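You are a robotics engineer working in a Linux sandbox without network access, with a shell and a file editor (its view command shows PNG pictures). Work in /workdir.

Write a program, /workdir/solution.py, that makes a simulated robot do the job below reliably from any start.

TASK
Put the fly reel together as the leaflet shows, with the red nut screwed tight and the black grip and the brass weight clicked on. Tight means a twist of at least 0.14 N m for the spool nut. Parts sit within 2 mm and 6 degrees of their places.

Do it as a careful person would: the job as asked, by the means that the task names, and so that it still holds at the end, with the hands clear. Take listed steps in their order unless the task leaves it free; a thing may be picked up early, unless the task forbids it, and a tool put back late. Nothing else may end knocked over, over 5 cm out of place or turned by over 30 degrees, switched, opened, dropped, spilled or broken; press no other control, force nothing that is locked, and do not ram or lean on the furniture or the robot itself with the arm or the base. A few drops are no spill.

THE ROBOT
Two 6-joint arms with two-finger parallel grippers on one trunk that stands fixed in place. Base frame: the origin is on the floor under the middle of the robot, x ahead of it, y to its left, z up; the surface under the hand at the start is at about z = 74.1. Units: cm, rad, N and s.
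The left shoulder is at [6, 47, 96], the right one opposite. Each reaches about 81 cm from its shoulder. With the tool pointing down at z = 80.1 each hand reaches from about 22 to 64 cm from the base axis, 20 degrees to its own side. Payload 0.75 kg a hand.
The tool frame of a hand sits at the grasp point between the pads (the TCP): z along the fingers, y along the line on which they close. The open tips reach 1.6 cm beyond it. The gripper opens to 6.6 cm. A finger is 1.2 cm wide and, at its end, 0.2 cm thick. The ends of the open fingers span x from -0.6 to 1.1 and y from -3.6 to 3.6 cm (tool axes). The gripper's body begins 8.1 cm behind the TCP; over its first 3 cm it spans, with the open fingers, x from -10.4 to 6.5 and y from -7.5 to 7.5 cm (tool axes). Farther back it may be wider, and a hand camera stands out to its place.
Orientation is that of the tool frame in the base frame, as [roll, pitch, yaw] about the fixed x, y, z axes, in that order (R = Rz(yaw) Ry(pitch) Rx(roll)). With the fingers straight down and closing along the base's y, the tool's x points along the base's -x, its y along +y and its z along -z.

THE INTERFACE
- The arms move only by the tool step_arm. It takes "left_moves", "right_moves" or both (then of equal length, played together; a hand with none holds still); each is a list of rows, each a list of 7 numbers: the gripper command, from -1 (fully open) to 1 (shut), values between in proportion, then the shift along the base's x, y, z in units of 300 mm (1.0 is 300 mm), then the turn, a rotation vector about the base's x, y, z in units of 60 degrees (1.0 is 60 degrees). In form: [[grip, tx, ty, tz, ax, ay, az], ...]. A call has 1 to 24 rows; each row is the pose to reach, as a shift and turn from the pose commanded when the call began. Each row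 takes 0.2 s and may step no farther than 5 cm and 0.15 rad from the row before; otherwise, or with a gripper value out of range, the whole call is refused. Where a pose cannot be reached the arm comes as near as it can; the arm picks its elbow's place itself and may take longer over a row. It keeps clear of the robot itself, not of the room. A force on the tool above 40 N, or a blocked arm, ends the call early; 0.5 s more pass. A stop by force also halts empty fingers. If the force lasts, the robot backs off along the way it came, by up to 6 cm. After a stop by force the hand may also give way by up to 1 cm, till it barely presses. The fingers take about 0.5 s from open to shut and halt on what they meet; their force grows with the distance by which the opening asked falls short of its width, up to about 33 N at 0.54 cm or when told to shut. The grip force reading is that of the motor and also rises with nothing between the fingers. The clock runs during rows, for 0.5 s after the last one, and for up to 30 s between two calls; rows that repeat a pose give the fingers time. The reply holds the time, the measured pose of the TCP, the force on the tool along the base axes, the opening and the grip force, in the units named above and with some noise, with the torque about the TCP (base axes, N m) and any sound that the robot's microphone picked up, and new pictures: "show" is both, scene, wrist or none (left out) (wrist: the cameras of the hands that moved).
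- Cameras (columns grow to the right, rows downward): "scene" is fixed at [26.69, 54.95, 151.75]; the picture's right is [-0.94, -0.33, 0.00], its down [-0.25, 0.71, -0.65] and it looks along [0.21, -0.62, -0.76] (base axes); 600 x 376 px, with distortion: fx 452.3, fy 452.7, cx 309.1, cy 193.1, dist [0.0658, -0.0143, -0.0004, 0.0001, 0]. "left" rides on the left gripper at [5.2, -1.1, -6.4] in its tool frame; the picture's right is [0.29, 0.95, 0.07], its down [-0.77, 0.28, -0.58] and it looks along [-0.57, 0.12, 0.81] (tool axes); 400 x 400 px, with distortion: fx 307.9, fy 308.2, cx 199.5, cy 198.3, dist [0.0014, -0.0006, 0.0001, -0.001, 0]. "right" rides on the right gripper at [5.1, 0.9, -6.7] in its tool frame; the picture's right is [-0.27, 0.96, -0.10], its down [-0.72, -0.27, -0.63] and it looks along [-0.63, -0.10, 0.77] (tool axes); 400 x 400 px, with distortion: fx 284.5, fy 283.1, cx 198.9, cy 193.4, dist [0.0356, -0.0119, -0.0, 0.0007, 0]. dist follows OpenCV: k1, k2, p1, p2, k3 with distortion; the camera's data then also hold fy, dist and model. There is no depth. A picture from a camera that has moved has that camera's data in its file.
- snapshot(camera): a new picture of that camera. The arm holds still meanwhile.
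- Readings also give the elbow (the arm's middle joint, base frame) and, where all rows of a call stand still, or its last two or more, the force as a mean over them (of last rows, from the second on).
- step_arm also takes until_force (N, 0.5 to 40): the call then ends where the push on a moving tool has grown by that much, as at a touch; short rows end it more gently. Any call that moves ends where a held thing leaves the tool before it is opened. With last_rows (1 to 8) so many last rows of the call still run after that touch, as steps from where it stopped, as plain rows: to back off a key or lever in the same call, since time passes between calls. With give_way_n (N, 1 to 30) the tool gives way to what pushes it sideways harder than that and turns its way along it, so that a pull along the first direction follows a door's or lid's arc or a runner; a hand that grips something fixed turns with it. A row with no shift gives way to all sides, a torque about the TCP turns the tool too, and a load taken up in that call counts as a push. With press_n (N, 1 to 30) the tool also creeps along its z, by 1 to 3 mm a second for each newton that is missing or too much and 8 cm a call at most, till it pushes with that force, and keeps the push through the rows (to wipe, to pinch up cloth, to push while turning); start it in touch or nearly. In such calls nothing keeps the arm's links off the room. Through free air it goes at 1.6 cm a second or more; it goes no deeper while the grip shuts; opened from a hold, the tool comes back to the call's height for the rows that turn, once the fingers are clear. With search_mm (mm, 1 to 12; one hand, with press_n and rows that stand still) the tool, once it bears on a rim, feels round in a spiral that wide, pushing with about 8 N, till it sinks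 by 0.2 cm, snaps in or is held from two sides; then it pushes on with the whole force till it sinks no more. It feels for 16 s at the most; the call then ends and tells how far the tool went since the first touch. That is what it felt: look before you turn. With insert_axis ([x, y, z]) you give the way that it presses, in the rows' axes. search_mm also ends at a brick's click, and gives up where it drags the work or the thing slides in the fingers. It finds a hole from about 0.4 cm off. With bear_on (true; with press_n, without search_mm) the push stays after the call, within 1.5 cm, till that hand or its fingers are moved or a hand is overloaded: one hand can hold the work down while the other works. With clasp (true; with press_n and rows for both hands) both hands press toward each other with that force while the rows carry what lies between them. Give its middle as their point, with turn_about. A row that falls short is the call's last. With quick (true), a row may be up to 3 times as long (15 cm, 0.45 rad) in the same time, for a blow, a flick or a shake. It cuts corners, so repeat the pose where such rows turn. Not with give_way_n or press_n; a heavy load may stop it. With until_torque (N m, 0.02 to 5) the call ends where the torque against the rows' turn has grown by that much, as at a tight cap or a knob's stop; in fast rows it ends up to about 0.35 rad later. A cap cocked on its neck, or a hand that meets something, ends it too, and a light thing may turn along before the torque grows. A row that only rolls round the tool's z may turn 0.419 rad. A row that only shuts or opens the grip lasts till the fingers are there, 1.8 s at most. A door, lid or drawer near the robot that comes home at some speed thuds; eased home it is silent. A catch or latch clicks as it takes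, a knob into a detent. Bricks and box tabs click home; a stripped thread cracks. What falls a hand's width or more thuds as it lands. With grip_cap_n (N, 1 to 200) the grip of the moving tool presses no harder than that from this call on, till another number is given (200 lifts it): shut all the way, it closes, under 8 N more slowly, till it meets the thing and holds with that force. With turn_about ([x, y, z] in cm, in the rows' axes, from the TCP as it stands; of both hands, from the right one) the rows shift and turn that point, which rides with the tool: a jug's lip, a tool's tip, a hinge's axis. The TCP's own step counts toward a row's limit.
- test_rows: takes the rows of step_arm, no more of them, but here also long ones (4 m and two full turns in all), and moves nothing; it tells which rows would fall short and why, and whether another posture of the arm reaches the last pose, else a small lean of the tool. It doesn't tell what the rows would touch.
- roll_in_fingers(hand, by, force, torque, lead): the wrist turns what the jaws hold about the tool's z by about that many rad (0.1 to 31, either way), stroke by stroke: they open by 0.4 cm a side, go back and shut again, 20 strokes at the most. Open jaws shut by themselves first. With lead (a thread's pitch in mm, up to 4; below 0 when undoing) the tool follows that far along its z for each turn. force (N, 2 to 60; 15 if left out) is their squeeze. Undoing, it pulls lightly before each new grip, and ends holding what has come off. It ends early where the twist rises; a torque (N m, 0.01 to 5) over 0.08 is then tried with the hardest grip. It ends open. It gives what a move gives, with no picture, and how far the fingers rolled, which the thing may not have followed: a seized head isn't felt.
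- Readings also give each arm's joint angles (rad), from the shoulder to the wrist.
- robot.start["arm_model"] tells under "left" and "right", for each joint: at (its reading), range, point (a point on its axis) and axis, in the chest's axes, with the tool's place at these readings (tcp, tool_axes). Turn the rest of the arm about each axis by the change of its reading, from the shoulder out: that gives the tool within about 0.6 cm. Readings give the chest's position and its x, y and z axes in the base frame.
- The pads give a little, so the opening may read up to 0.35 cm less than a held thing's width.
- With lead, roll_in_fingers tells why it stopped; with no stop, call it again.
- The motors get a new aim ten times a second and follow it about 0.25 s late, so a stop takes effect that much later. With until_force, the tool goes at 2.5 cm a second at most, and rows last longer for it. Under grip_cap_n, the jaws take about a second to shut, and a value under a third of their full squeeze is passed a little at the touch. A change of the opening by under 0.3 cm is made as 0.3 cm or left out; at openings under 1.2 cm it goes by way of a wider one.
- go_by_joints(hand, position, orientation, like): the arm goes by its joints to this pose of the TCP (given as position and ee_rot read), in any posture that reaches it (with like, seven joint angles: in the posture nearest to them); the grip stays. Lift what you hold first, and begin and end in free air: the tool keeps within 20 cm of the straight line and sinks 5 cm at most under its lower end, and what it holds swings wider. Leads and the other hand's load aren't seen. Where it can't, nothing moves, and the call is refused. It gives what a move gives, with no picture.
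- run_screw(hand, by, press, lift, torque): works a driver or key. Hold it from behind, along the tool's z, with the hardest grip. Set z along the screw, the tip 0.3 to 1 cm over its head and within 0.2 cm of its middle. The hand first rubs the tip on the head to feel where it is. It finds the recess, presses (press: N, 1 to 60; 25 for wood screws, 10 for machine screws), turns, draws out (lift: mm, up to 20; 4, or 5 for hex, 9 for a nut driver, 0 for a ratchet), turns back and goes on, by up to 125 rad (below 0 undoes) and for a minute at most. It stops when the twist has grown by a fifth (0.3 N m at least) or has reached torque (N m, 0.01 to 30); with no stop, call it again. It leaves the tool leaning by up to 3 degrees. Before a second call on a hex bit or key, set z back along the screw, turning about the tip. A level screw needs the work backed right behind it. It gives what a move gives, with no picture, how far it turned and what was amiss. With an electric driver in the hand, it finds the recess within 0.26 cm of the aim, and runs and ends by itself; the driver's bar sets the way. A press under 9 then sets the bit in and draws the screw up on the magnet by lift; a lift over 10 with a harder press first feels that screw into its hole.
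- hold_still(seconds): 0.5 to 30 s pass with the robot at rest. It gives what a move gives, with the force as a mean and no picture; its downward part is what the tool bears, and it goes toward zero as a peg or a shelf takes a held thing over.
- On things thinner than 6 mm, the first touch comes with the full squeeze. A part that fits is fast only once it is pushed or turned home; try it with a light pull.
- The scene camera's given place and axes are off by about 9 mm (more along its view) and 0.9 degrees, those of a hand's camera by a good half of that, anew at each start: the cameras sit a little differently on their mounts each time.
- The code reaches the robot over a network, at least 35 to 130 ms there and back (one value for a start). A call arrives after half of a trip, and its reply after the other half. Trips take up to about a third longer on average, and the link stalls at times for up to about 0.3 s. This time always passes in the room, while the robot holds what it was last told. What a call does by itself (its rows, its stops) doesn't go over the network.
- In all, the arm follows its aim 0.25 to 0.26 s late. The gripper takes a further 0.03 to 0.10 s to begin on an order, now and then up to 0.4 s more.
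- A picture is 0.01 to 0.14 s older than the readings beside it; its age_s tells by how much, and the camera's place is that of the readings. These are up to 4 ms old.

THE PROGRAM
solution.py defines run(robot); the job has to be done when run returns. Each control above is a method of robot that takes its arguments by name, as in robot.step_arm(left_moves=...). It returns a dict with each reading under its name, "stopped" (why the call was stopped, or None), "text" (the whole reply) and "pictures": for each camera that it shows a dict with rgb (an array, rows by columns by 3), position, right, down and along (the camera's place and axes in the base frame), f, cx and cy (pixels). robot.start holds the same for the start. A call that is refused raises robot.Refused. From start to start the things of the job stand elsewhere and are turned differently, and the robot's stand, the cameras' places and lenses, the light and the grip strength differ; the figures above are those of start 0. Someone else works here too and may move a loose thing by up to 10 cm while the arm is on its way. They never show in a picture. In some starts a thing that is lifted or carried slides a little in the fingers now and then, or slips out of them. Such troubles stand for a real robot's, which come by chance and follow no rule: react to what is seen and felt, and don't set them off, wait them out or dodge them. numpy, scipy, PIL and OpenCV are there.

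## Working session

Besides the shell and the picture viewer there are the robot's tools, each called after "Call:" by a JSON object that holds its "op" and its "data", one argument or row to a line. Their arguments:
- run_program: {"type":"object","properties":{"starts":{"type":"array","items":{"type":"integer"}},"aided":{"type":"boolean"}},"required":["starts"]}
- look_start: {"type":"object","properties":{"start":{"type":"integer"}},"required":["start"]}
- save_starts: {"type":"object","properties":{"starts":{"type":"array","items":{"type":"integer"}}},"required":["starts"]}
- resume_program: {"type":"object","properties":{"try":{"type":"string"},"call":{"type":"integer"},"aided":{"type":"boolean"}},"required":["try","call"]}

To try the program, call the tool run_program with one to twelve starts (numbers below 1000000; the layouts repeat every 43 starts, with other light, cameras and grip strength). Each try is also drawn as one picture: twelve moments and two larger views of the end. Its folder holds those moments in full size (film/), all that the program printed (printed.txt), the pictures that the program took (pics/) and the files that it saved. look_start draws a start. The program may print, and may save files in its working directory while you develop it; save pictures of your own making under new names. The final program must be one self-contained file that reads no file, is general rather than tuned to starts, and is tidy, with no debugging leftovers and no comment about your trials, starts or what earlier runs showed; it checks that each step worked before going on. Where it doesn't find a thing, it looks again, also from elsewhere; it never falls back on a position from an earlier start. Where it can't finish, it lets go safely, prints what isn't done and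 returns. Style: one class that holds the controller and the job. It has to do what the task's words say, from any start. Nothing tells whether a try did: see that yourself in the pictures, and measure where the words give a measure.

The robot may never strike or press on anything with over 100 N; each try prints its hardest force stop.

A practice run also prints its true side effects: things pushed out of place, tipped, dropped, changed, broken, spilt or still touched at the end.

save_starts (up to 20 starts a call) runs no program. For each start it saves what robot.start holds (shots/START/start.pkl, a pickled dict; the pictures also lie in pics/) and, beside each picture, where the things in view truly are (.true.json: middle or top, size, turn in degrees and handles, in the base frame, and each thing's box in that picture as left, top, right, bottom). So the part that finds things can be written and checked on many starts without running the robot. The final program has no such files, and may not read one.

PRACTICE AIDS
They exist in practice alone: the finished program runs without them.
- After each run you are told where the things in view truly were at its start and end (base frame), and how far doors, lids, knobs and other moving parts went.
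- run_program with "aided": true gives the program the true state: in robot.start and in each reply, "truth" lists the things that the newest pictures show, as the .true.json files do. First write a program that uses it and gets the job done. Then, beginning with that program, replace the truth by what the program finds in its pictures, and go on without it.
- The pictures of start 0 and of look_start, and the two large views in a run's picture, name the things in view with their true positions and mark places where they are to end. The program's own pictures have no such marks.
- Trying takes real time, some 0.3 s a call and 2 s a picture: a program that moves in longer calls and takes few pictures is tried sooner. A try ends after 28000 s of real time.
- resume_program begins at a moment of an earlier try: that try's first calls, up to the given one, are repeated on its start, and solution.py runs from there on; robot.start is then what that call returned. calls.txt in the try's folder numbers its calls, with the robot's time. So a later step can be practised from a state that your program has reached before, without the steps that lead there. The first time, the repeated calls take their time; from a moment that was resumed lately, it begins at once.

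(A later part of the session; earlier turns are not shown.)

View /workdir/v/s.png

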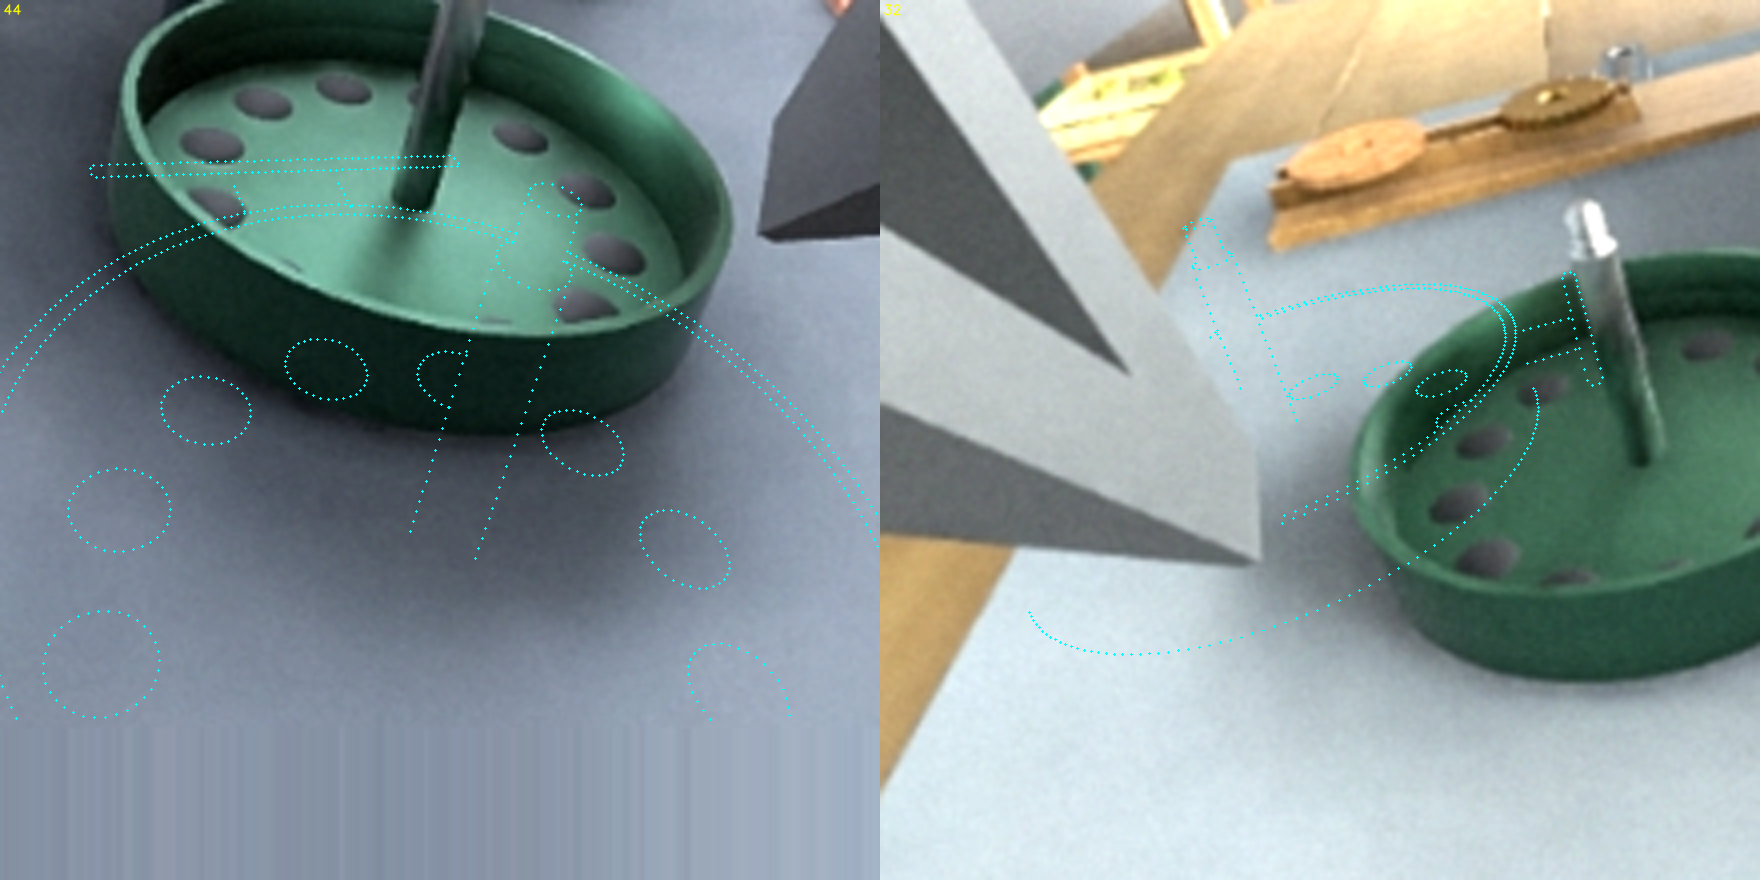

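```bash
cd /workdir && ls && wc -l src/* && cat mk.sh && cat src/00_head.py src/05_shapes.py src/10_geometry.py
```

```text
dev
mk.sh
old
pics
runs
shots
solution.py
src
start0
v
   23 src/00_head.py
   78 src/05_shapes.py
  204 src/10_geometry.py
  281 src/20_vision.py
  155 src/30_motion.py
  299 src/40_seeing.py
  277 src/50_handling.py
  120 src/60_job.py
 1437 total
cat src/*.py "$@" dev/log.py > solution.py; python -c "import solution"
"""Puts a fly reel together with two arms, guided by the cameras on their hands (cm, rad, N)."""

import itertools

import cv2
import numpy as np
from numpy.linalg import inv, norm
from scipy.optimize import least_squares
from scipy.spatial.transform import Rotation

HANDS = ("left", "right")
DROOP = np.array([0, -1.4, 6.3, 0, 0, 0]) / 1000            # steady lag of each joint
FRICTION = np.array([2.8, 7.5, 8, 3.6, 4.5, 3.4]) / 1000    # lag against the way it last moved
STIFFNESS = np.array([43, 265, 227, 10.4, 37, 10.4]) * 100  # N cm per rad
WIDE = 6.6    # full opening of the jaws
SLOPE = 0.47  # lean of the leaflet
TIPS = 1.67   # the fingertips along the tool's z
SEEN = 0.36   # the least agreement of an outline with a picture that counts as seeing a thing
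TRUNK_FRONT, TRUNK_TOP = 16.5, 84.5
ERROR_SIZES = np.r_[0.022, 0.014, 0.016, 0.045, 0.025, 0.04,  # joint zeros; then sag, base tilt, camera shift and turn
                    [0.007] * 6, [0.01] * 2, [0.04] * 3, [0.008] * 3]


# ---------------------------------------------------------------- the things, each from its foot

def lathed(*profile, bore, marks=(), through=True, **more):
    """A round part from its (radius, height) profile and the circles that show on its ends."""
    (foot, _), (head, height) = profile[0], profile[-1]
    rings = [(0, 0, radius, 0) for radius in (foot, bore, *marks)]
    rings += [(0, 0, radius, height) for radius in ((head, bore, *marks) if through else (head,))]
    solid = [(0, 0, 0, min(low[0], high[0]), low[1], high[1]) for low, high in zip(profile, profile[1:])]
    return dict(rings=rings, flanks=[(0, 0, *profile)], solid=solid, radius=max(profile)[0], height=height,
                through=through, **more)


def discs(circle, radius, z, hours):
    return [(circle * np.cos(hour * np.pi / 6), circle * np.sin(hour * np.pi / 6), radius, z) for hour in hours]


def rectangle(x, y, z):
    corners = [(x[0], y[0], z), (x[1], y[0], z), (x[1], y[1], z), (x[0], y[1], z)]
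    return list(zip(corners, corners[1:] + corners[:1]))


# Edges: rings (x, y, radius, z), flanks (x, y, profile) and lines. Bodies: solid tubes
# (x, y, inner radius, outer radius, foot, top) and boxes (corner, corner). The fingers take
# a part at the height `hold`, where they read `width`.
SHAPES = {
    "frame": dict(
        rings=discs(3.7, 0.585, 0.2, range(12)) + [(0, 0, 5.3, 1.8), (0, 0, 5.07, 1.8), (0, 0, 5.3, 0)],
        flanks=[(0, 0, (0.39, 1), (0.39, 4.85)), (0, 0, (0.27, 5.1), (0.27, 5.7))],
        lines=rectangle((-3, 3), (6.5, 6.8), 1.55) + rectangle((-0.85, 0.85), (5.3, 6.5), 1.35)[1::2],
        solid=[(0, 0, 5.07, 5.3, 0, 1.8), (0, 0, 0, 5.3, 0, 0.2), (0, 0, 0, 0.385, 0, 5), (0, 0, 0, 0.265, 5, 5.8)],
        boxes=[((-3, 5.3, 0), (3, 6.8, 1.55))], radius=5.3, height=5.8, hold=3.9, width=0.72),
    "spool": dict(
        rings=discs(3.1, 0.53, 2.3, (1, 2, 3, 4, 5, 7, 8, 9, 10, 11)) + [
            (0, 0, 4.7, 2.3), (0, 0, 4.7, 0), (0, 0, 1.6, 3.45), (0, 0, 0.48, 3.45),
            (3.6, 0, 0.72, 2.3), (-3.6, 0, 0.73, 2.3)],
        flanks=[(3.6, 0, (0.29, 2.3), (0.29, 4.1)), (-3.6, 0, (0.24, 2.3), (0.24, 3.05)),
                (0, 0, (1.6, 2.3), (1.6, 3.45))],
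        solid=[(0, 0, 0, 4.7, 2.05, 2.3), (0, 0, 0, 4.7, 0, 0.25), (0, 0, 0, 4.1, 0, 2.3), (0, 0, 0, 1.6, 2.3, 3.45),
               (3.6, 0, 0, 0.29, 2.3, 4.2), (-3.6, 0, 0, 0.24, 2.3, 3.1)],
        radius=4.7, height=4.2, hold=2.9, width=2.98),
    "washer": lathed((2.3, 0), (2.3, 0.4), bore=0.42, hold=0.25, width=4.26),
    "gear": lathed((1.82, 0), (1.82, 0.5), bore=0.5, hold=0.28, width=3.5),
    "nut": lathed((1.3, 0), (1.3, 1.22), (1.09, 1.39), bore=0.3, through=False, hold=0.85, width=2.55),
    "bearing": lathed((0.88, 0), (0.88, 1.2), bore=0.5, marks=(0.59, 0.71), hold=0.65, width=1.63),
    "weight": lathed((0.68, 0), (0.66, 1.2), bore=0.26, through=False, hold=0.7, width=1.25),
    "grip": lathed((0.74, 0), (0.74, 1.86), (0.9, 2.3), (0.83, 2.68), bore=0.3, through=False, hold=1.95, width=1.62),
    "rest": dict(lines=rectangle((-9.5, 9.5), (-3, 3), 0.6), radius=3, height=1.5,
                 boxes=[((-9.5, -3, 0), (9.5, 3, 0.6)), ((-9.5, -0.9, 0), (9.5, 0.9, 1.5))]),
    "mat": dict(lines=rectangle((-13, 13), (-27, 27), 0), boxes=[((-99, -99, -9), (99, 99, 0))]),
    "trunk": dict(boxes=[((-30, -60, 0), (TRUNK_FRONT, 60, TRUNK_TOP))]),
}

# The parts in the leaflet's order, each with its peg: what bears the peg, the peg's x there,
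# the height of its tip, and that of the part's foot when it is home.
PEGS = {"washer": ("frame", 0, 5.8, 0.4), "gear": ("frame", 0, 5.8, 0.8), "bearing": ("frame", 0, 5.8, 1.3),
        "spool": ("frame", 0, 5.8, 1.35), "nut": ("spool", 0, 4.45, 3.7), "grip": ("spool", 3.6, 4.2, 2.4),
        "weight": ("spool", -3.6, 3.1, 2.4)}
PUSH_FITS = ("bearing", "grip", "weight")

# Bounds on a part's colour, as log(red / green) and log(green / blue).
GREY, BRASS = ((-0.22, -0.25), (0.25, 0.3)), ((-0.1, 0.25), (0.5, 3))
TINTS = {"frame": ((-3, -0.1), (-0.15, 1)), "spool": ((-0.2, -0.2), (0.45, 0.5)), "washer": ((0, 0.1), (0.65, 1.2)),
         "gear": ((-0.1, -0.1), (0.5, 3)), "nut": ((0.55, -1), (4, 2)), "bearing": GREY, "weight": BRASS, "grip": GREY}

# The hand in the tool's axes; a finger's y counts outward from its pad.
FINGER_EDGES = [((-0.09, 0.02, 1.67), (0.58, 0.02, 1.67)), ((-0.28, 0.04, 1.48), (-1.9, 0.5, -3)),
                ((0.8, 0.25, 1.56), (1.32, 1.38, -1))]
FINGER_FACETS = [((0.08, 0.26, -0.2), (-0.95, 0.54, -3)), ((0.13, 0.26, -0.2), (0.32, 0.61, -2)),
                 ((0.68, 0.39, 1), (1.18, 0.89, -2))]
FINGER_CORNERS = [(-0.3, -0.06, 1.76), (0.86, -0.06, 1.76), (0.86, 0.3, 1.76), (1.45, 1.5, -1), (1.45, -0.06, -1),
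                  (-2.5, 0.4, -4.3), (2.7, 0, -4), (2.7, 2.8, -4), (-2, 2.8, -4)]
FINGER_BALLS = [(0, 0.1, 1.5, 0.2), (0.57, 0.1, 1.5, 0.2), (-0.15, 0.27, 0.9, 0.35), (0.6, 0.27, 0.9, 0.35),
                (-0.35, 0.45, 0, 0.52), (0.65, 0.45, 0, 0.52), (-0.55, 0.7, -1.2, 0.75), (0.7, 0.7, -1.2, 0.75),
                (-0.9, 1.1, -3, 1.15), (1.1, 1.1, -3, 1.15), (-1.2, 1.3, -5.3, 1.6), (1.9, 1.3, -5.3, 1.6)]
HAND_BALLS = [(0, -5.8, -9.3, 2.1), (0, 5.8, -9.3, 2.1), (0, -2, -11, 3.8), (0, 2, -11, 3.8), (0, 0, -16, 3.5),
              (0, 0, -21, 4.5), (-9.3, 0, -12.3, 3), (-5.5, 0, -12.5, 2.5)]


# ---------------------------------------------------------------- poses and arm kinematics

def spin(vector):
    return Rotation.from_rotvec(np.asarray(vector, float)).as_matrix()


def spin_of(matrix):
    return Rotation.from_matrix(matrix).as_rotvec()


def about(axis, angle):
    """Rotation matrices about a coordinate axis, for one angle or an array of them."""
    angle = np.asarray(angle, float)
    i, j = (axis + 1) % 3, (axis + 2) % 3
    out = np.zeros(angle.shape + (3, 3))
    out[..., axis, axis] = 1
    out[..., i, i] = out[..., j, j] = np.cos(angle)
    out[..., j, i] = np.sin(angle)
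    out[..., i, j] = -np.sin(angle)
    return out


def pose(turn, place=(0, 0, 0)):
    turn, place = np.asarray(turn, float), np.asarray(place, float)
    out = np.zeros(np.broadcast_shapes(turn.shape[:-2], place.shape[:-1]) + (4, 4))
    out[..., :3, :3], out[..., :3, 3], out[..., 3, 3] = turn, place, 1
    return out


def shift(x=0.0, y=0.0, z=0.0):
    return pose(np.eye(3), (x, y, z))


def nudge(six):
    return pose(cv2.Rodrigues(np.array(six[3:], float))[0], six[:3])


def carry(at, points):
    return np.asarray(points, float) @ np.swapaxes(at[..., :3, :3], -1, -2) + at[..., None, :3, 3]


def point(at, x=0.0, y=0.0, z=0.0):
    return (at @ np.array([x, y, z, 1.0]))[..., :3]


def wrap(angle):
    return (angle + np.pi) % (2 * np.pi) - np.pi


def heading(vector):
    return np.arctan2(vector[..., 1], vector[..., 0])


def hand_turn(yaw, lean):
    """The tool's axes with level jaws; a positive lean puts the fingers ahead and the camera low."""
    return about(2, yaw) @ about(1, np.pi - np.asarray(lean, float))


def grid(*axes):
    return np.stack(np.meshgrid(*axes, indexing="ij"), -1).reshape(-1, len(axes)).astype(float)


def spread(reach, step):
    return np.linspace(-reach, reach, 2 * int(np.ceil(reach / step)) + 1)


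def best_of(scored):
    return max(scored, key=lambda entry: entry[0], default=(-np.inf, None))


def middle(shape, place):
    return point(place, z=shape.get("height", 0) / 2)


def half_height(shape, upright):
    """How high a resting part's middle lies, given the vertical share of its axis."""
    return shape["height"] / 2 if abs(upright) > 0.7 else shape["width"] / 2


def underside(shape, place):
    return middle(shape, place) - (0, 0, half_height(shape, place[2, 2]))


def lying(place):
    return abs(place[2, 2]) < 0.7


def turned(place, turn, centre):
    """A pose after a rotation about a point in the room."""
    return pose(turn, centre) @ shift(*-centre) @ place


def aligned(place, axis, towards, centre):
    """A pose after the small rotation about a point that brings an axis into another direction."""
    return turned(place, spin(np.cross(axis, towards)), centre)


def beyond(value, limit):
    return np.maximum(value - limit, 0)


def read_arm(start, hand):
    """Shoulder and link sizes from the robot's own description of the arm."""
    model = start["arm_model"][hand]
    joints = np.array(model["point"])
    upper = joints[3] - joints[1]
    ahead = np.cross(model["axis"][1], (0, 0, 1))
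    return {"shoulder": joints[1] + start["chest position"], "upper": norm(upper),
            "crook": np.arctan2(upper @ ahead, upper[2]) - model["at"][1],
            "fore": norm(joints[5] - joints[3]), "hand": norm(model["tcp"] - joints[5]),
            "range": np.array(model["range"])[[0, 1, 3, 4, 5, 6]]}


def tool_pose(arm, q):
    q = np.moveaxis(np.asarray(q, float), -1, 0)
    waist = about(2, q[0])
    fore = waist @ about(1, q[1] + q[2])
    tool = fore @ about(2, q[3]) @ about(1, q[4]) @ about(2, q[5])
    upper = waist @ about(1, q[1] + arm["crook"])
    reach = arm["upper"] * upper[..., 2] + arm["fore"] * fore[..., 2] + arm["hand"] * tool[..., 2]
    return pose(tool, arm["shoulder"] + reach)


def joint_angles(arm, tool):
    """Joint angles for tool poses, with the elbow up and the wrist bent down; NaN beyond reach."""
    wrist = tool[..., :3, 3] - arm["hand"] * tool[..., :3, 2] - arm["shoulder"]
    upper, fore, span = arm["upper"], arm["fore"], norm(wrist, axis=-1)
    with np.errstate(invalid="ignore"):
        elbow = np.arccos((span ** 2 - upper ** 2 - fore ** 2) / (2 * upper * fore))
    rise = np.arctan2(fore * np.sin(elbow), upper + fore * np.cos(elbow))
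    q = [heading(wrist), np.arccos(wrist[..., 2] / span) - rise - arm["crook"], elbow + arm["crook"]]
    rest = np.swapaxes(about(2, q[0]) @ about(1, q[1] + q[2]), -1, -2) @ tool[..., :3, :3]
    q += [heading(rest[..., 2]), np.arccos(np.clip(rest[..., 2, 2], -1, 1)),
          np.arctan2(rest[..., 2, 1], -rest[..., 2, 0])]
    return np.stack(q, -1)


def leeway(arm, q):
    """How far the joints are from their ends, from a stretched elbow and from a straight wrist."""
    low = np.maximum(arm["range"][:, 0], (-9, -9, arm["crook"] + 0.3, -9, 0.2, -9))
    room = np.minimum(q - low, arm["range"][:, 1] - q) - (0.1, 0.03, 0, 0.1, 0, 0.08)
    return np.nan_to_num(room.min(-1), nan=-1.0)


def levers(arm, q):
    """The share of the hand's weight that each joint bears, on a scale of about one."""
    q = np.moveaxis(np.asarray(q, float), -1, 0)
    slope = q[1] + q[2]
    ahead = np.sin(slope) * np.cos(q[4]) + np.cos(slope) * np.cos(q[3]) * np.sin(q[4])
    elbow = arm["fore"] * np.sin(slope) + 0.5 * arm["hand"] * ahead
    shoulder = elbow + arm["upper"] * np.sin(q[1] + arm["crook"])
    roll = -np.sin(slope) * np.sin(q[3]) * np.sin(q[4])
    bend = np.cos(slope) * np.sin(q[4]) + np.sin(slope) * np.cos(q[3]) * np.cos(q[4])
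    return np.stack([0 * roll, shoulder / 50, elbow / 30, roll, bend, 0 * roll], -1)


def misreading(arm, q, errors):
    """True minus read joint angles: zero errors, a give under the arm's weight and a tilt of its base."""
    tilt = nudge((*arm["shoulder"], *errors[12:14], 0)) @ shift(*-arm["shoulder"])
    return wrap(joint_angles(arm, tilt @ tool_pose(arm, q + errors[:6] + errors[6:12] * levers(arm, q))) - q)


def trailing(arm, q, way):
    """Read minus commanded joint angles after a move that ended in the given directions."""
    load = levers(arm, q)[..., 1:2] * (0, 1, 0, 0, 0, 0)
    return DROOP + 0.0267 * load - way * (FRICTION + 0.0138 * load)


def yielding(arm, q):
    """How far each joint's aim has to lie beyond it for each newton that the tool pushes down."""
    sink = tool_pose(arm, q)[2, 3] - tool_pose(arm, q + 1e-4 * np.eye(6))[:, 2, 3]
    return sink / 1e-4 / STIFFNESS


def read_tool(reply, hand):
    return pose(Rotation.from_euler("xyz", reply[hand + "_ee_rot"]).as_matrix(), reply[hand + "_position"])


def between(start, end, count):
    """Evenly spaced poses after the start, up to and with the end."""
    share = np.arange(1, count + 1)[:, None] / count
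    turn = spin(share * spin_of(end[:3, :3] @ start[:3, :3].T)) @ start[:3, :3]
    return pose(turn, start[:3, 3] + share * (end - start)[:3, 3])


def steps_for(start, end, stride, swing=0.11):
    return int(max(norm((end - start)[:3, 3]) / stride, norm(spin_of(end[:3, :3] @ start[:3, :3].T)) / swing)) + 1


def distance_to(shape, points):
    """Signed distance of points, given in a thing's own axes, from its body."""
    gaps = [np.maximum(low - points, points - high) for low, high in np.array(shape.get("boxes", ()))]
    for x, y, inner, outer, foot, top in shape.get("solid", ()):
        polar = np.stack([norm(points[..., :2] - (x, y), axis=-1), points[..., 2]], -1)
        gaps.append(np.maximum((inner or -outer, foot) - polar, polar - (outer, top)))
    return np.min([norm(np.maximum(gap, 0), axis=-1) + np.minimum(gap.max(-1), 0) for gap in gaps], axis=0)


PINCH = shift(0.28, 0, 1.3)  # where the fingertips hold a part, in the tool's axes
PARKED = {"left": pose(hand_turn(0, 0), (38, 40, 102)), "right": pose(hand_turn(0, 0), (38, -40, 102))}
CELL = 0.125
AREA = np.dstack(np.meshgrid(np.arange(14, 74, CELL), np.arange(-54, 50, CELL)))
```

```bash
cd /workdir && cat src/20_vision.py
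```

```text
# ---------------------------------------------------------------- outlines in pictures

def project(view, points):
    """Pixels of points given in the camera's axes."""
    depth = np.maximum(points[..., 2], 0.3)
    x, y = np.clip(points[..., 0] / depth, -1.3, 1.3), np.clip(points[..., 1] / depth, -1.3, 1.3)
    k1, k2, p1, p2, k3 = view["dist"]
    r = x * x + y * y
    gain = 1 + r * (k1 + r * (k2 + r * k3))
    return np.stack([view["f"] * (x * gain + 2 * p1 * x * y + p2 * (r + 2 * x * x)) + view["cx"],
                     view["fy"] * (y * gain + p1 * (r + 2 * y * y) + 2 * p2 * x * y) + view["cy"]], -1)


def sight_lines(view, pixels):
    lens = np.array([[view["f"], 0, view["cx"]], [0, view["fy"], view["cy"]], [0, 0, 1.0]])
    flat = cv2.undistortPoints(np.asarray(pixels, float).reshape(-1, 1, 2), lens, np.array(view["dist"], float))
    return np.c_[flat[:, 0], np.ones(len(flat))]


def at_pixels(image, pixels):
    return image[tuple((pixels[..., 1 - i] + 0.5).astype(int).clip(0, image.shape[i] - 1) for i in (0, 1))]


def edge_field(image, blur, floor):
    """Edge direction as a doubled angle, with a strength that levels off at one and is low for soft shading."""
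    fine, coarse = (cv2.GaussianBlur(image, (0, 0), size * blur) for size in (1, 2.5))
    slope, shading = (cv2.Sobel(smooth, -1, 1, 0) + 1j * cv2.Sobel(smooth, -1, 0, 1) for smooth in (fine, coarse))
    field = (slope ** 2).sum(2) + 1e-6
    sharp = ((slope - shading) * slope.conj()).real.sum(2).clip(0) / np.abs(field) ** 0.5 * 20 / (coarse.mean(2) + 60)
    return (field / np.abs(field) * sharp ** 2 / (sharp ** 2 + floor ** 2)).astype(np.complex64)


def blocked(points, eye, tubes):
    """Whether the line from each point to the eye passes through one of the tubes."""
    out = np.zeros(len(points), bool)
    way = eye - points
    climb = np.where(np.abs(way[:, 2]) < 1e-6, 1e-6, way[:, 2])
    for x, y, inner, outer, foot, top in tubes:
        ends = np.sort([(foot + 0.02 - points[:, 2]) / climb, (top - 0.02 - points[:, 2]) / climb], axis=0)
        first, last = np.clip(ends, 0, 1)
        start = points[:, :2] - (x, y)
        closest = -(start * way[:, :2]).sum(1) / ((way[:, :2] ** 2).sum(1) + 1e-9)
        near, *far = (norm(start + way[:, :2] * t[:, None], axis=1)
                      for t in (np.clip(closest, first, last), first, last))
        out |= (last > first) & (near < outer - 0.01) & (np.maximum(*far) > inner + 0.01)
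    return out


def outline(shape, eye, step):
    """Points and tangents of the edges that show from the eye, all in the part's own axes."""
    points, tangents, lines = [], [], list(shape.get("lines", ()))

    def ring(x, y, radius, z, slopes=None):
        axes = about(2, np.linspace(0, 2 * np.pi, max(10, int(2 * np.pi * radius / step)), endpoint=False))
        if slopes:
            ahead = axes[..., 0] @ (eye - (x, y, z)) - radius
            below, above = (rise * ahead - run * (eye[2] - z) for run, rise in slopes)
            axes = axes[below * above < 0]
        points.append((x, y, z) + radius * axes[..., 0])
        tangents.append(axes[..., 1])

    for x, y, radius, z in shape.get("rings", ()):
        ring(x, y, radius, z)
    for x, y, *profile in shape.get("flanks", ()):
        away, slopes = eye[:2] - (x, y), np.diff(profile, axis=0).tolist()
        for i, (run, rise) in enumerate(slopes):
            radius, z = profile[i]
            if i:
                ring(x, y, radius, z, slopes[i - 1:i + 1])
            grazing = (radius + run / rise * (eye[2] - z)) / (norm(away) + 1e-6)
            for angle in heading(away) + np.arccos([grazing] * 2) * (-1, 1) if abs(grazing) < 1 else ():
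                lines.append([(x + r * np.cos(angle), y + r * np.sin(angle), z) for r, z in profile[i:i + 2]])
    for start, end in np.array(lines, float):
        count = int(norm(np.cross(end - start, eye - start)) / norm(eye - start) / step) + 1
        points.append(start + np.outer(np.arange(count) + 0.5, end - start) / count)
        tangents.append(np.tile((end - start) / norm(end - start), (count, 1)))
    points, tangents = np.vstack(points), np.vstack(tangents)
    shown = ~blocked(points, eye, shape.get("solid", ()))
    return points[shown], tangents[shown]


def trace(view, shape, place, spacing=2.5):
    """The outline of a thing in a view: its points in the room, pixels, normals, and the share in sight."""
    eye, seen = point(view["camera"]), inv(view["camera"]) @ place
    own, tangents = outline(shape, point(inv(seen)), spacing * norm(point(seen)) / view["f"])
    points, pixels = carry(place, own), project(view, carry(seen, own))
    along = project(view, carry(seen, own + 0.01 * tangents)) - pixels
    normals = along[:, ::-1] * (1, -1) / (norm(along, axis=1)[:, None] + 1e-9)
    clear = at_pixels(view["clear"], pixels)
    for other, spot in view["around"]:
        if other is not shape and clear.any() and norm(point(spot - place)) < 20:
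            clear &= ~blocked(carry(inv(spot), points), point(inv(spot), *eye), other["solid"])
    return points[clear], pixels[clear], normals[clear], clear.sum() / max(len(clear), 1)


def agreement(view, pixels, normals):
    """How well the picture's edges run along an outline, from 0 for not at all to 1."""
    return (at_pixels(view["field"], pixels) @ (normals @ (1, -1j)) ** 2).real / (len(normals) + 2)


def nearest_edges(view, pixels, normals, reach):
    """For each pixel the best colour edge across it, and how distinct that is, from 0 to 1."""
    steps = np.arange(-reach - 3.5, reach + 3.51, 0.5)
    spots = (pixels[:, None] + normals[:, None] * steps[:, None]).astype(np.float32)
    along = (normals[:, None, ::-1] * (1, -1)).astype(np.float32)
    colours = sum(cv2.remap(view["image"], spots + side * along, None, cv2.INTER_CUBIC,
                            borderMode=cv2.BORDER_REPLICATE) for side in (-1, 0, 1)) / 3
    slope = (norm(colours[:, 7:-5] - colours[:, 5:-7], axis=2) - norm(colours[:, 12:] - colours[:, :-12], axis=2) / 7).clip(0)
    before, peak, after = slope[:, :-2], slope[:, 1:-1], slope[:, 2:]
    distinct = (peak >= np.maximum(before, after)) * peak ** 2 / (peak ** 2 + (2.3 * view["grain"]) ** 2)
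    merit = distinct * peak ** 0.4 / (1 + (steps[7:-7] / reach) ** 2)
    best = (np.arange(len(pixels)), merit.argmax(1))
    bend = np.minimum(before[best] - 2 * peak[best] + after[best], -1e-6)
    offset = steps[7:-7][best[1]] + 0.25 * (before[best] - after[best]) / bend
    return pixels + normals * offset[:, None], distinct[best]


def refine(shape, place, views, doubt, axes=np.eye(3), reaches=(5, 3, 2, 1.5)):
    """Fit a pose to the edges in the views; doubt is its spread along and about the given axes."""
    moved, prior = np.zeros(6), np.diag(1 / np.square(doubt))
    pivot = pose(axes, middle(shape, place))
    for reach in reaches:
        matches, trust = [], []
        for view in views:
            points, pixels, normals, _ = trace(view, shape, pivot @ nudge(moved) @ inv(pivot) @ place)
            if len(points):
                edges, distinct = nearest_edges(view, pixels, normals, reach)
                matches.append((view, carry(inv(pivot @ nudge(moved)), points), edges, normals))
                trust += list(0.3 * distinct ** 2)
        for _ in range(4 if matches else 0):
            trials = pivot @ np.array([nudge(moved + step) for step in 1e-4 * np.eye(7, 6)])
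            misses = np.hstack([((project(view, carry(inv(view["camera"]) @ trials, points)) - edges) * normals).sum(-1)
                                for view, points, edges, normals in matches])
            slopes = (misses[:6] - misses[6]) / 1e-4
            weighted = trust * slopes / (1 + (misses[6] / (0.35 * reach)) ** 2)
            moved -= np.linalg.solve(weighted @ slopes.T + prior, weighted @ misses[6] + prior @ moved)
    return pivot @ nudge(moved) @ inv(pivot) @ place


def slide(shape, place, views, offsets=np.zeros((1, 3))):
    """The best agreement of a thing's outline with the views over some shifts, and the pose that has it."""
    total, shares = np.zeros(len(offsets)), 0.02
    for view in views:
        points, pixels, normals, share = trace(view, shape, place)
        few = slice(None, None, len(points) // max(160, 30000 // len(offsets)) + 1)
        moves = project(view, carry(inv(view["camera"]), points[few] + 0.01 * np.eye(3)[:, None])) - pixels[few]
        total += share * agreement(view, pixels[few] + np.tensordot(100 * offsets, moves, 1), normals[few])
        shares += share
    return total.max() / shares, shift(*offsets[total.argmax()]) @ place


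def match(shape, place, views, reach, depth, tilt=0.02, turn=False):
    """Seek a thing up to `reach` aside and `depth` higher or lower, if asked in any turn; gives agreement and pose."""
    rays = [point(view["camera"]) - middle(shape, place) for view in views]
    step, ray = 0.006 * norm(rays, axis=1).min(), np.mean(rays, axis=0)
    offsets = grid(spread(reach, step), spread(reach, step), spread(depth, 0.4)) @ [(1, 0, 0), (0, 1, 0), ray / ray[2]]
    doubt = (0.5, 0.5, depth + 0.03, tilt, tilt, 0.2)
    twins = 2 if lying(place) else 12 if turn and "through" not in shape else 0
    yaws = np.arange(0, 2 * np.pi / twins, 0.131) if twins else [0]
    rough = [slide(shape, start, views, offsets) for start in turned(place, about(2, yaws), middle(shape, place))]
    rough.sort(key=lambda fit: -fit[0])
    place = best_of(slide(shape, refine(shape, start, views, doubt), views) for _, start in rough[:2])[1]
    if lying(place):
        alike = [refine(shape, turned(place, about(2, np.pi), middle(shape, place)), views, doubt)]
    else:
        alike = [place @ pose(about(2, 2 * np.pi * i / twins)) for i in range(1, twins)]
    place = max([place, *alike], key=lambda twin: evidence(shape, twin, views))
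    return slide(shape, refine(shape, place, views, doubt, reaches=(3, 2, 1.5)), views)


def evidence(shape, place, views):
    """How much more of a thing's outline the views show than chance would."""
    traces = [(view, *trace(view, shape, place)[1:]) for view in views]
    return sum(share * (agreement(view, pixels, normals) - 0.2) for view, pixels, normals, share in traces)


def tint(place, radius, views):
    """The colour along a circle, as log(red / green) and log(green / blue)."""
    circle = carry(place, about(2, np.arange(12) * np.pi / 6) @ (radius, 0, 0))
    pixels = [at_pixels(view["image"], project(view, carry(inv(view["camera"]), circle))) for view in views]
    return np.median(-np.diff(np.log(np.vstack(pixels) + 8), axis=1), axis=0)


def off_colour(name, place, views):
    colour = tint(place @ shift(z=0.55 * SHAPES[name]["height"]), 0.5 * SHAPES[name]["radius"], views)
    return norm(colour - np.clip(colour, *TINTS[name]))


def attitudes(shape, foot):
    """The poses in which a part can rest on a point, each with its rarity: upright, on its head, on its side."""
    tall = shape["height"] > 2 * shape["radius"]
    poses = [(0.1 * tall, shift(*foot))]
    if not shape.get("through", True):
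        poses.append((0.1, shift(*foot) @ pose(about(0, np.pi), (0, 0, shape["height"]))))
    if shape["radius"] < 1.5:
        profile = shape["flanks"][0][2:]
        (thin, _), (thick, at) = profile[0], max(profile)
        axis = about(1, np.pi / 2 - (thick - thin) / max(at, 1))
        poses.append((0.1 - 0.1 * tall, shift(*foot) @ pose(axis, (-shape["height"] / 2, 0, thin))))
    return poses


def print_marks(views):
    """Points in the room for small marks that two views both show."""
    finder, found, points = cv2.SIFT_create(500), [], [np.zeros((0, 3))]
    for view in views:
        marks, looks = finder.detectAndCompute(np.ascontiguousarray(view["rgb"][..., 1]), view["clear"].astype(np.uint8))
        if len(marks) > 5:
            rays = sight_lines(view, [mark.pt for mark in marks]) @ view["camera"][:3, :3].T
            found.append((point(view["camera"]), rays / norm(rays, axis=1)[:, None], looks))
    for (eye, rays, looks), (other_eye, other_rays, other_looks) in itertools.combinations(found, 2):
        pairs = [(one.queryIdx, one.trainIdx) for one, two in cv2.BFMatcher().knnMatch(looks, other_looks, k=2)
                 if one.distance < 0.7 * two.distance]
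        if pairs:
            ray, other = (side[list(index)] for side, index in zip((rays, other_rays), zip(*pairs)))
            across = np.cross(ray, other)
            sine = norm(across, axis=1) + 1e-9
            length = (np.cross(other_eye - eye, other) * across).sum(1) / sine ** 2
            good = (sine > 0.12) & (length > 5) & (np.abs(across @ (other_eye - eye)) < 0.4 * sine)
            points.append((eye + length[:, None] * ray)[good])
    return np.vstack(points)


def top_view(views, z):
    """Colours and edges of the level plane at a height, as a map of the cells of AREA."""
    spots = np.dstack([AREA, np.full(AREA.shape[:2], z)]).astype(np.float32)
    colours, field, total = 0.02, 0, 1e-4
    for view in views:
        eye, local = point(view["camera"]), carry(inv(view["camera"]), spots).astype(np.float32)
        pixels = project(view, local).astype(np.float32)
        shown = at_pixels(view["clear"], pixels) & (local[..., 2] > 5)
        shown &= AREA[..., 0] + (eye[0] - AREA[..., 0]) * (TRUNK_TOP - z) / (eye[2] - z) > TRUNK_FRONT
        weight = cv2.erode(shown.astype(np.float32), np.ones((7, 7))) * ((eye[2] - z) / norm(local, axis=-1)) ** 4
        image = cv2.remap(view["image"], pixels, None, cv2.INTER_LINEAR)
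        colours += weight[..., None] * image
        field += weight * edge_field(image, 1.0, 1.8)
        total += weight
    return colours / total[..., None], field / (total + 0.03)


def echo(field, points, tangents, blur):
    """For each cell of a map, how well its edges run along a flat outline that is set down there."""
    cells = np.rint(points[:, :2] / CELL).astype(int)
    size = np.abs(cells).max()
    stamp = np.zeros((2 * size + 1,) * 2, complex)
    np.add.at(stamp, tuple(cells.T[::-1] + size), -(tangents[:, 0] + 1j * tangents[:, 1]) ** 2 / len(cells))
    total = sum(cv2.filter2D(part(field).astype(np.float32), -1, part(stamp).astype(np.float32),
                             borderType=cv2.BORDER_CONSTANT) for part in (np.real, np.imag))
    return cv2.GaussianBlur(total, (0, 0), blur / CELL)


def peaks(scores, count):
    """The highest local maxima of a map, as (score, x and y)."""
    tops = scores >= cv2.dilate(scores, np.ones((17, 17)))
    return [(scores[tops][i], AREA[tops][i]) for i in np.argsort(-scores[tops])[:count]]



def greenest(views, z):
    """Where the green frame stands on a level, by its colour alone."""
    red, green, blue = np.moveaxis(top_view(views, z + 0.8)[0], -1, 0)
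    share = np.clip((green - np.maximum(red, (red + blue) / 2)) / (green + 10) - 0.15, 0, 0.15) * (blue > 0.8 * red)
    return shift(*peaks(cv2.GaussianBlur(share, (0, 0), 3 / CELL), 1)[0][1], z)


def likeness(name, colours, field):
    """For each cell of a top view, how much it looks like the middle of a part."""
    radius, circle = SHAPES[name]["radius"], about(2, np.arange(100) * np.pi / 50)
    colour = -np.diff(np.log(cv2.GaussianBlur(colours, (0, 0), 0.35 * radius / CELL) + 8), axis=2)
    scores = echo(field, radius * circle[..., 0], circle[..., 1], 0.12)
    if name == "grip":
        dark = cv2.morphologyEx(np.log(colours.mean(2) + 8), cv2.MORPH_BLACKHAT, np.ones((25, 25)))
        dark = cv2.morphologyEx(dark.clip(0, 1), cv2.MORPH_TOPHAT, np.ones((25, 25)))
        scores = 0.5 * scores + cv2.GaussianBlur(dark, (0, 0), 0.5 / CELL)
    return scores - norm(colour - np.clip(colour, *TINTS[name]), axis=2)


def pins_told_apart(place, views):
    """The spool's pose with the yellower pin, the brass one, on its -x side."""
    return max(place, place @ pose(about(2, np.pi)), key=lambda twin: tint(twin @ shift(-3.6, 0, 2.3), 0.5, views)[1])
```

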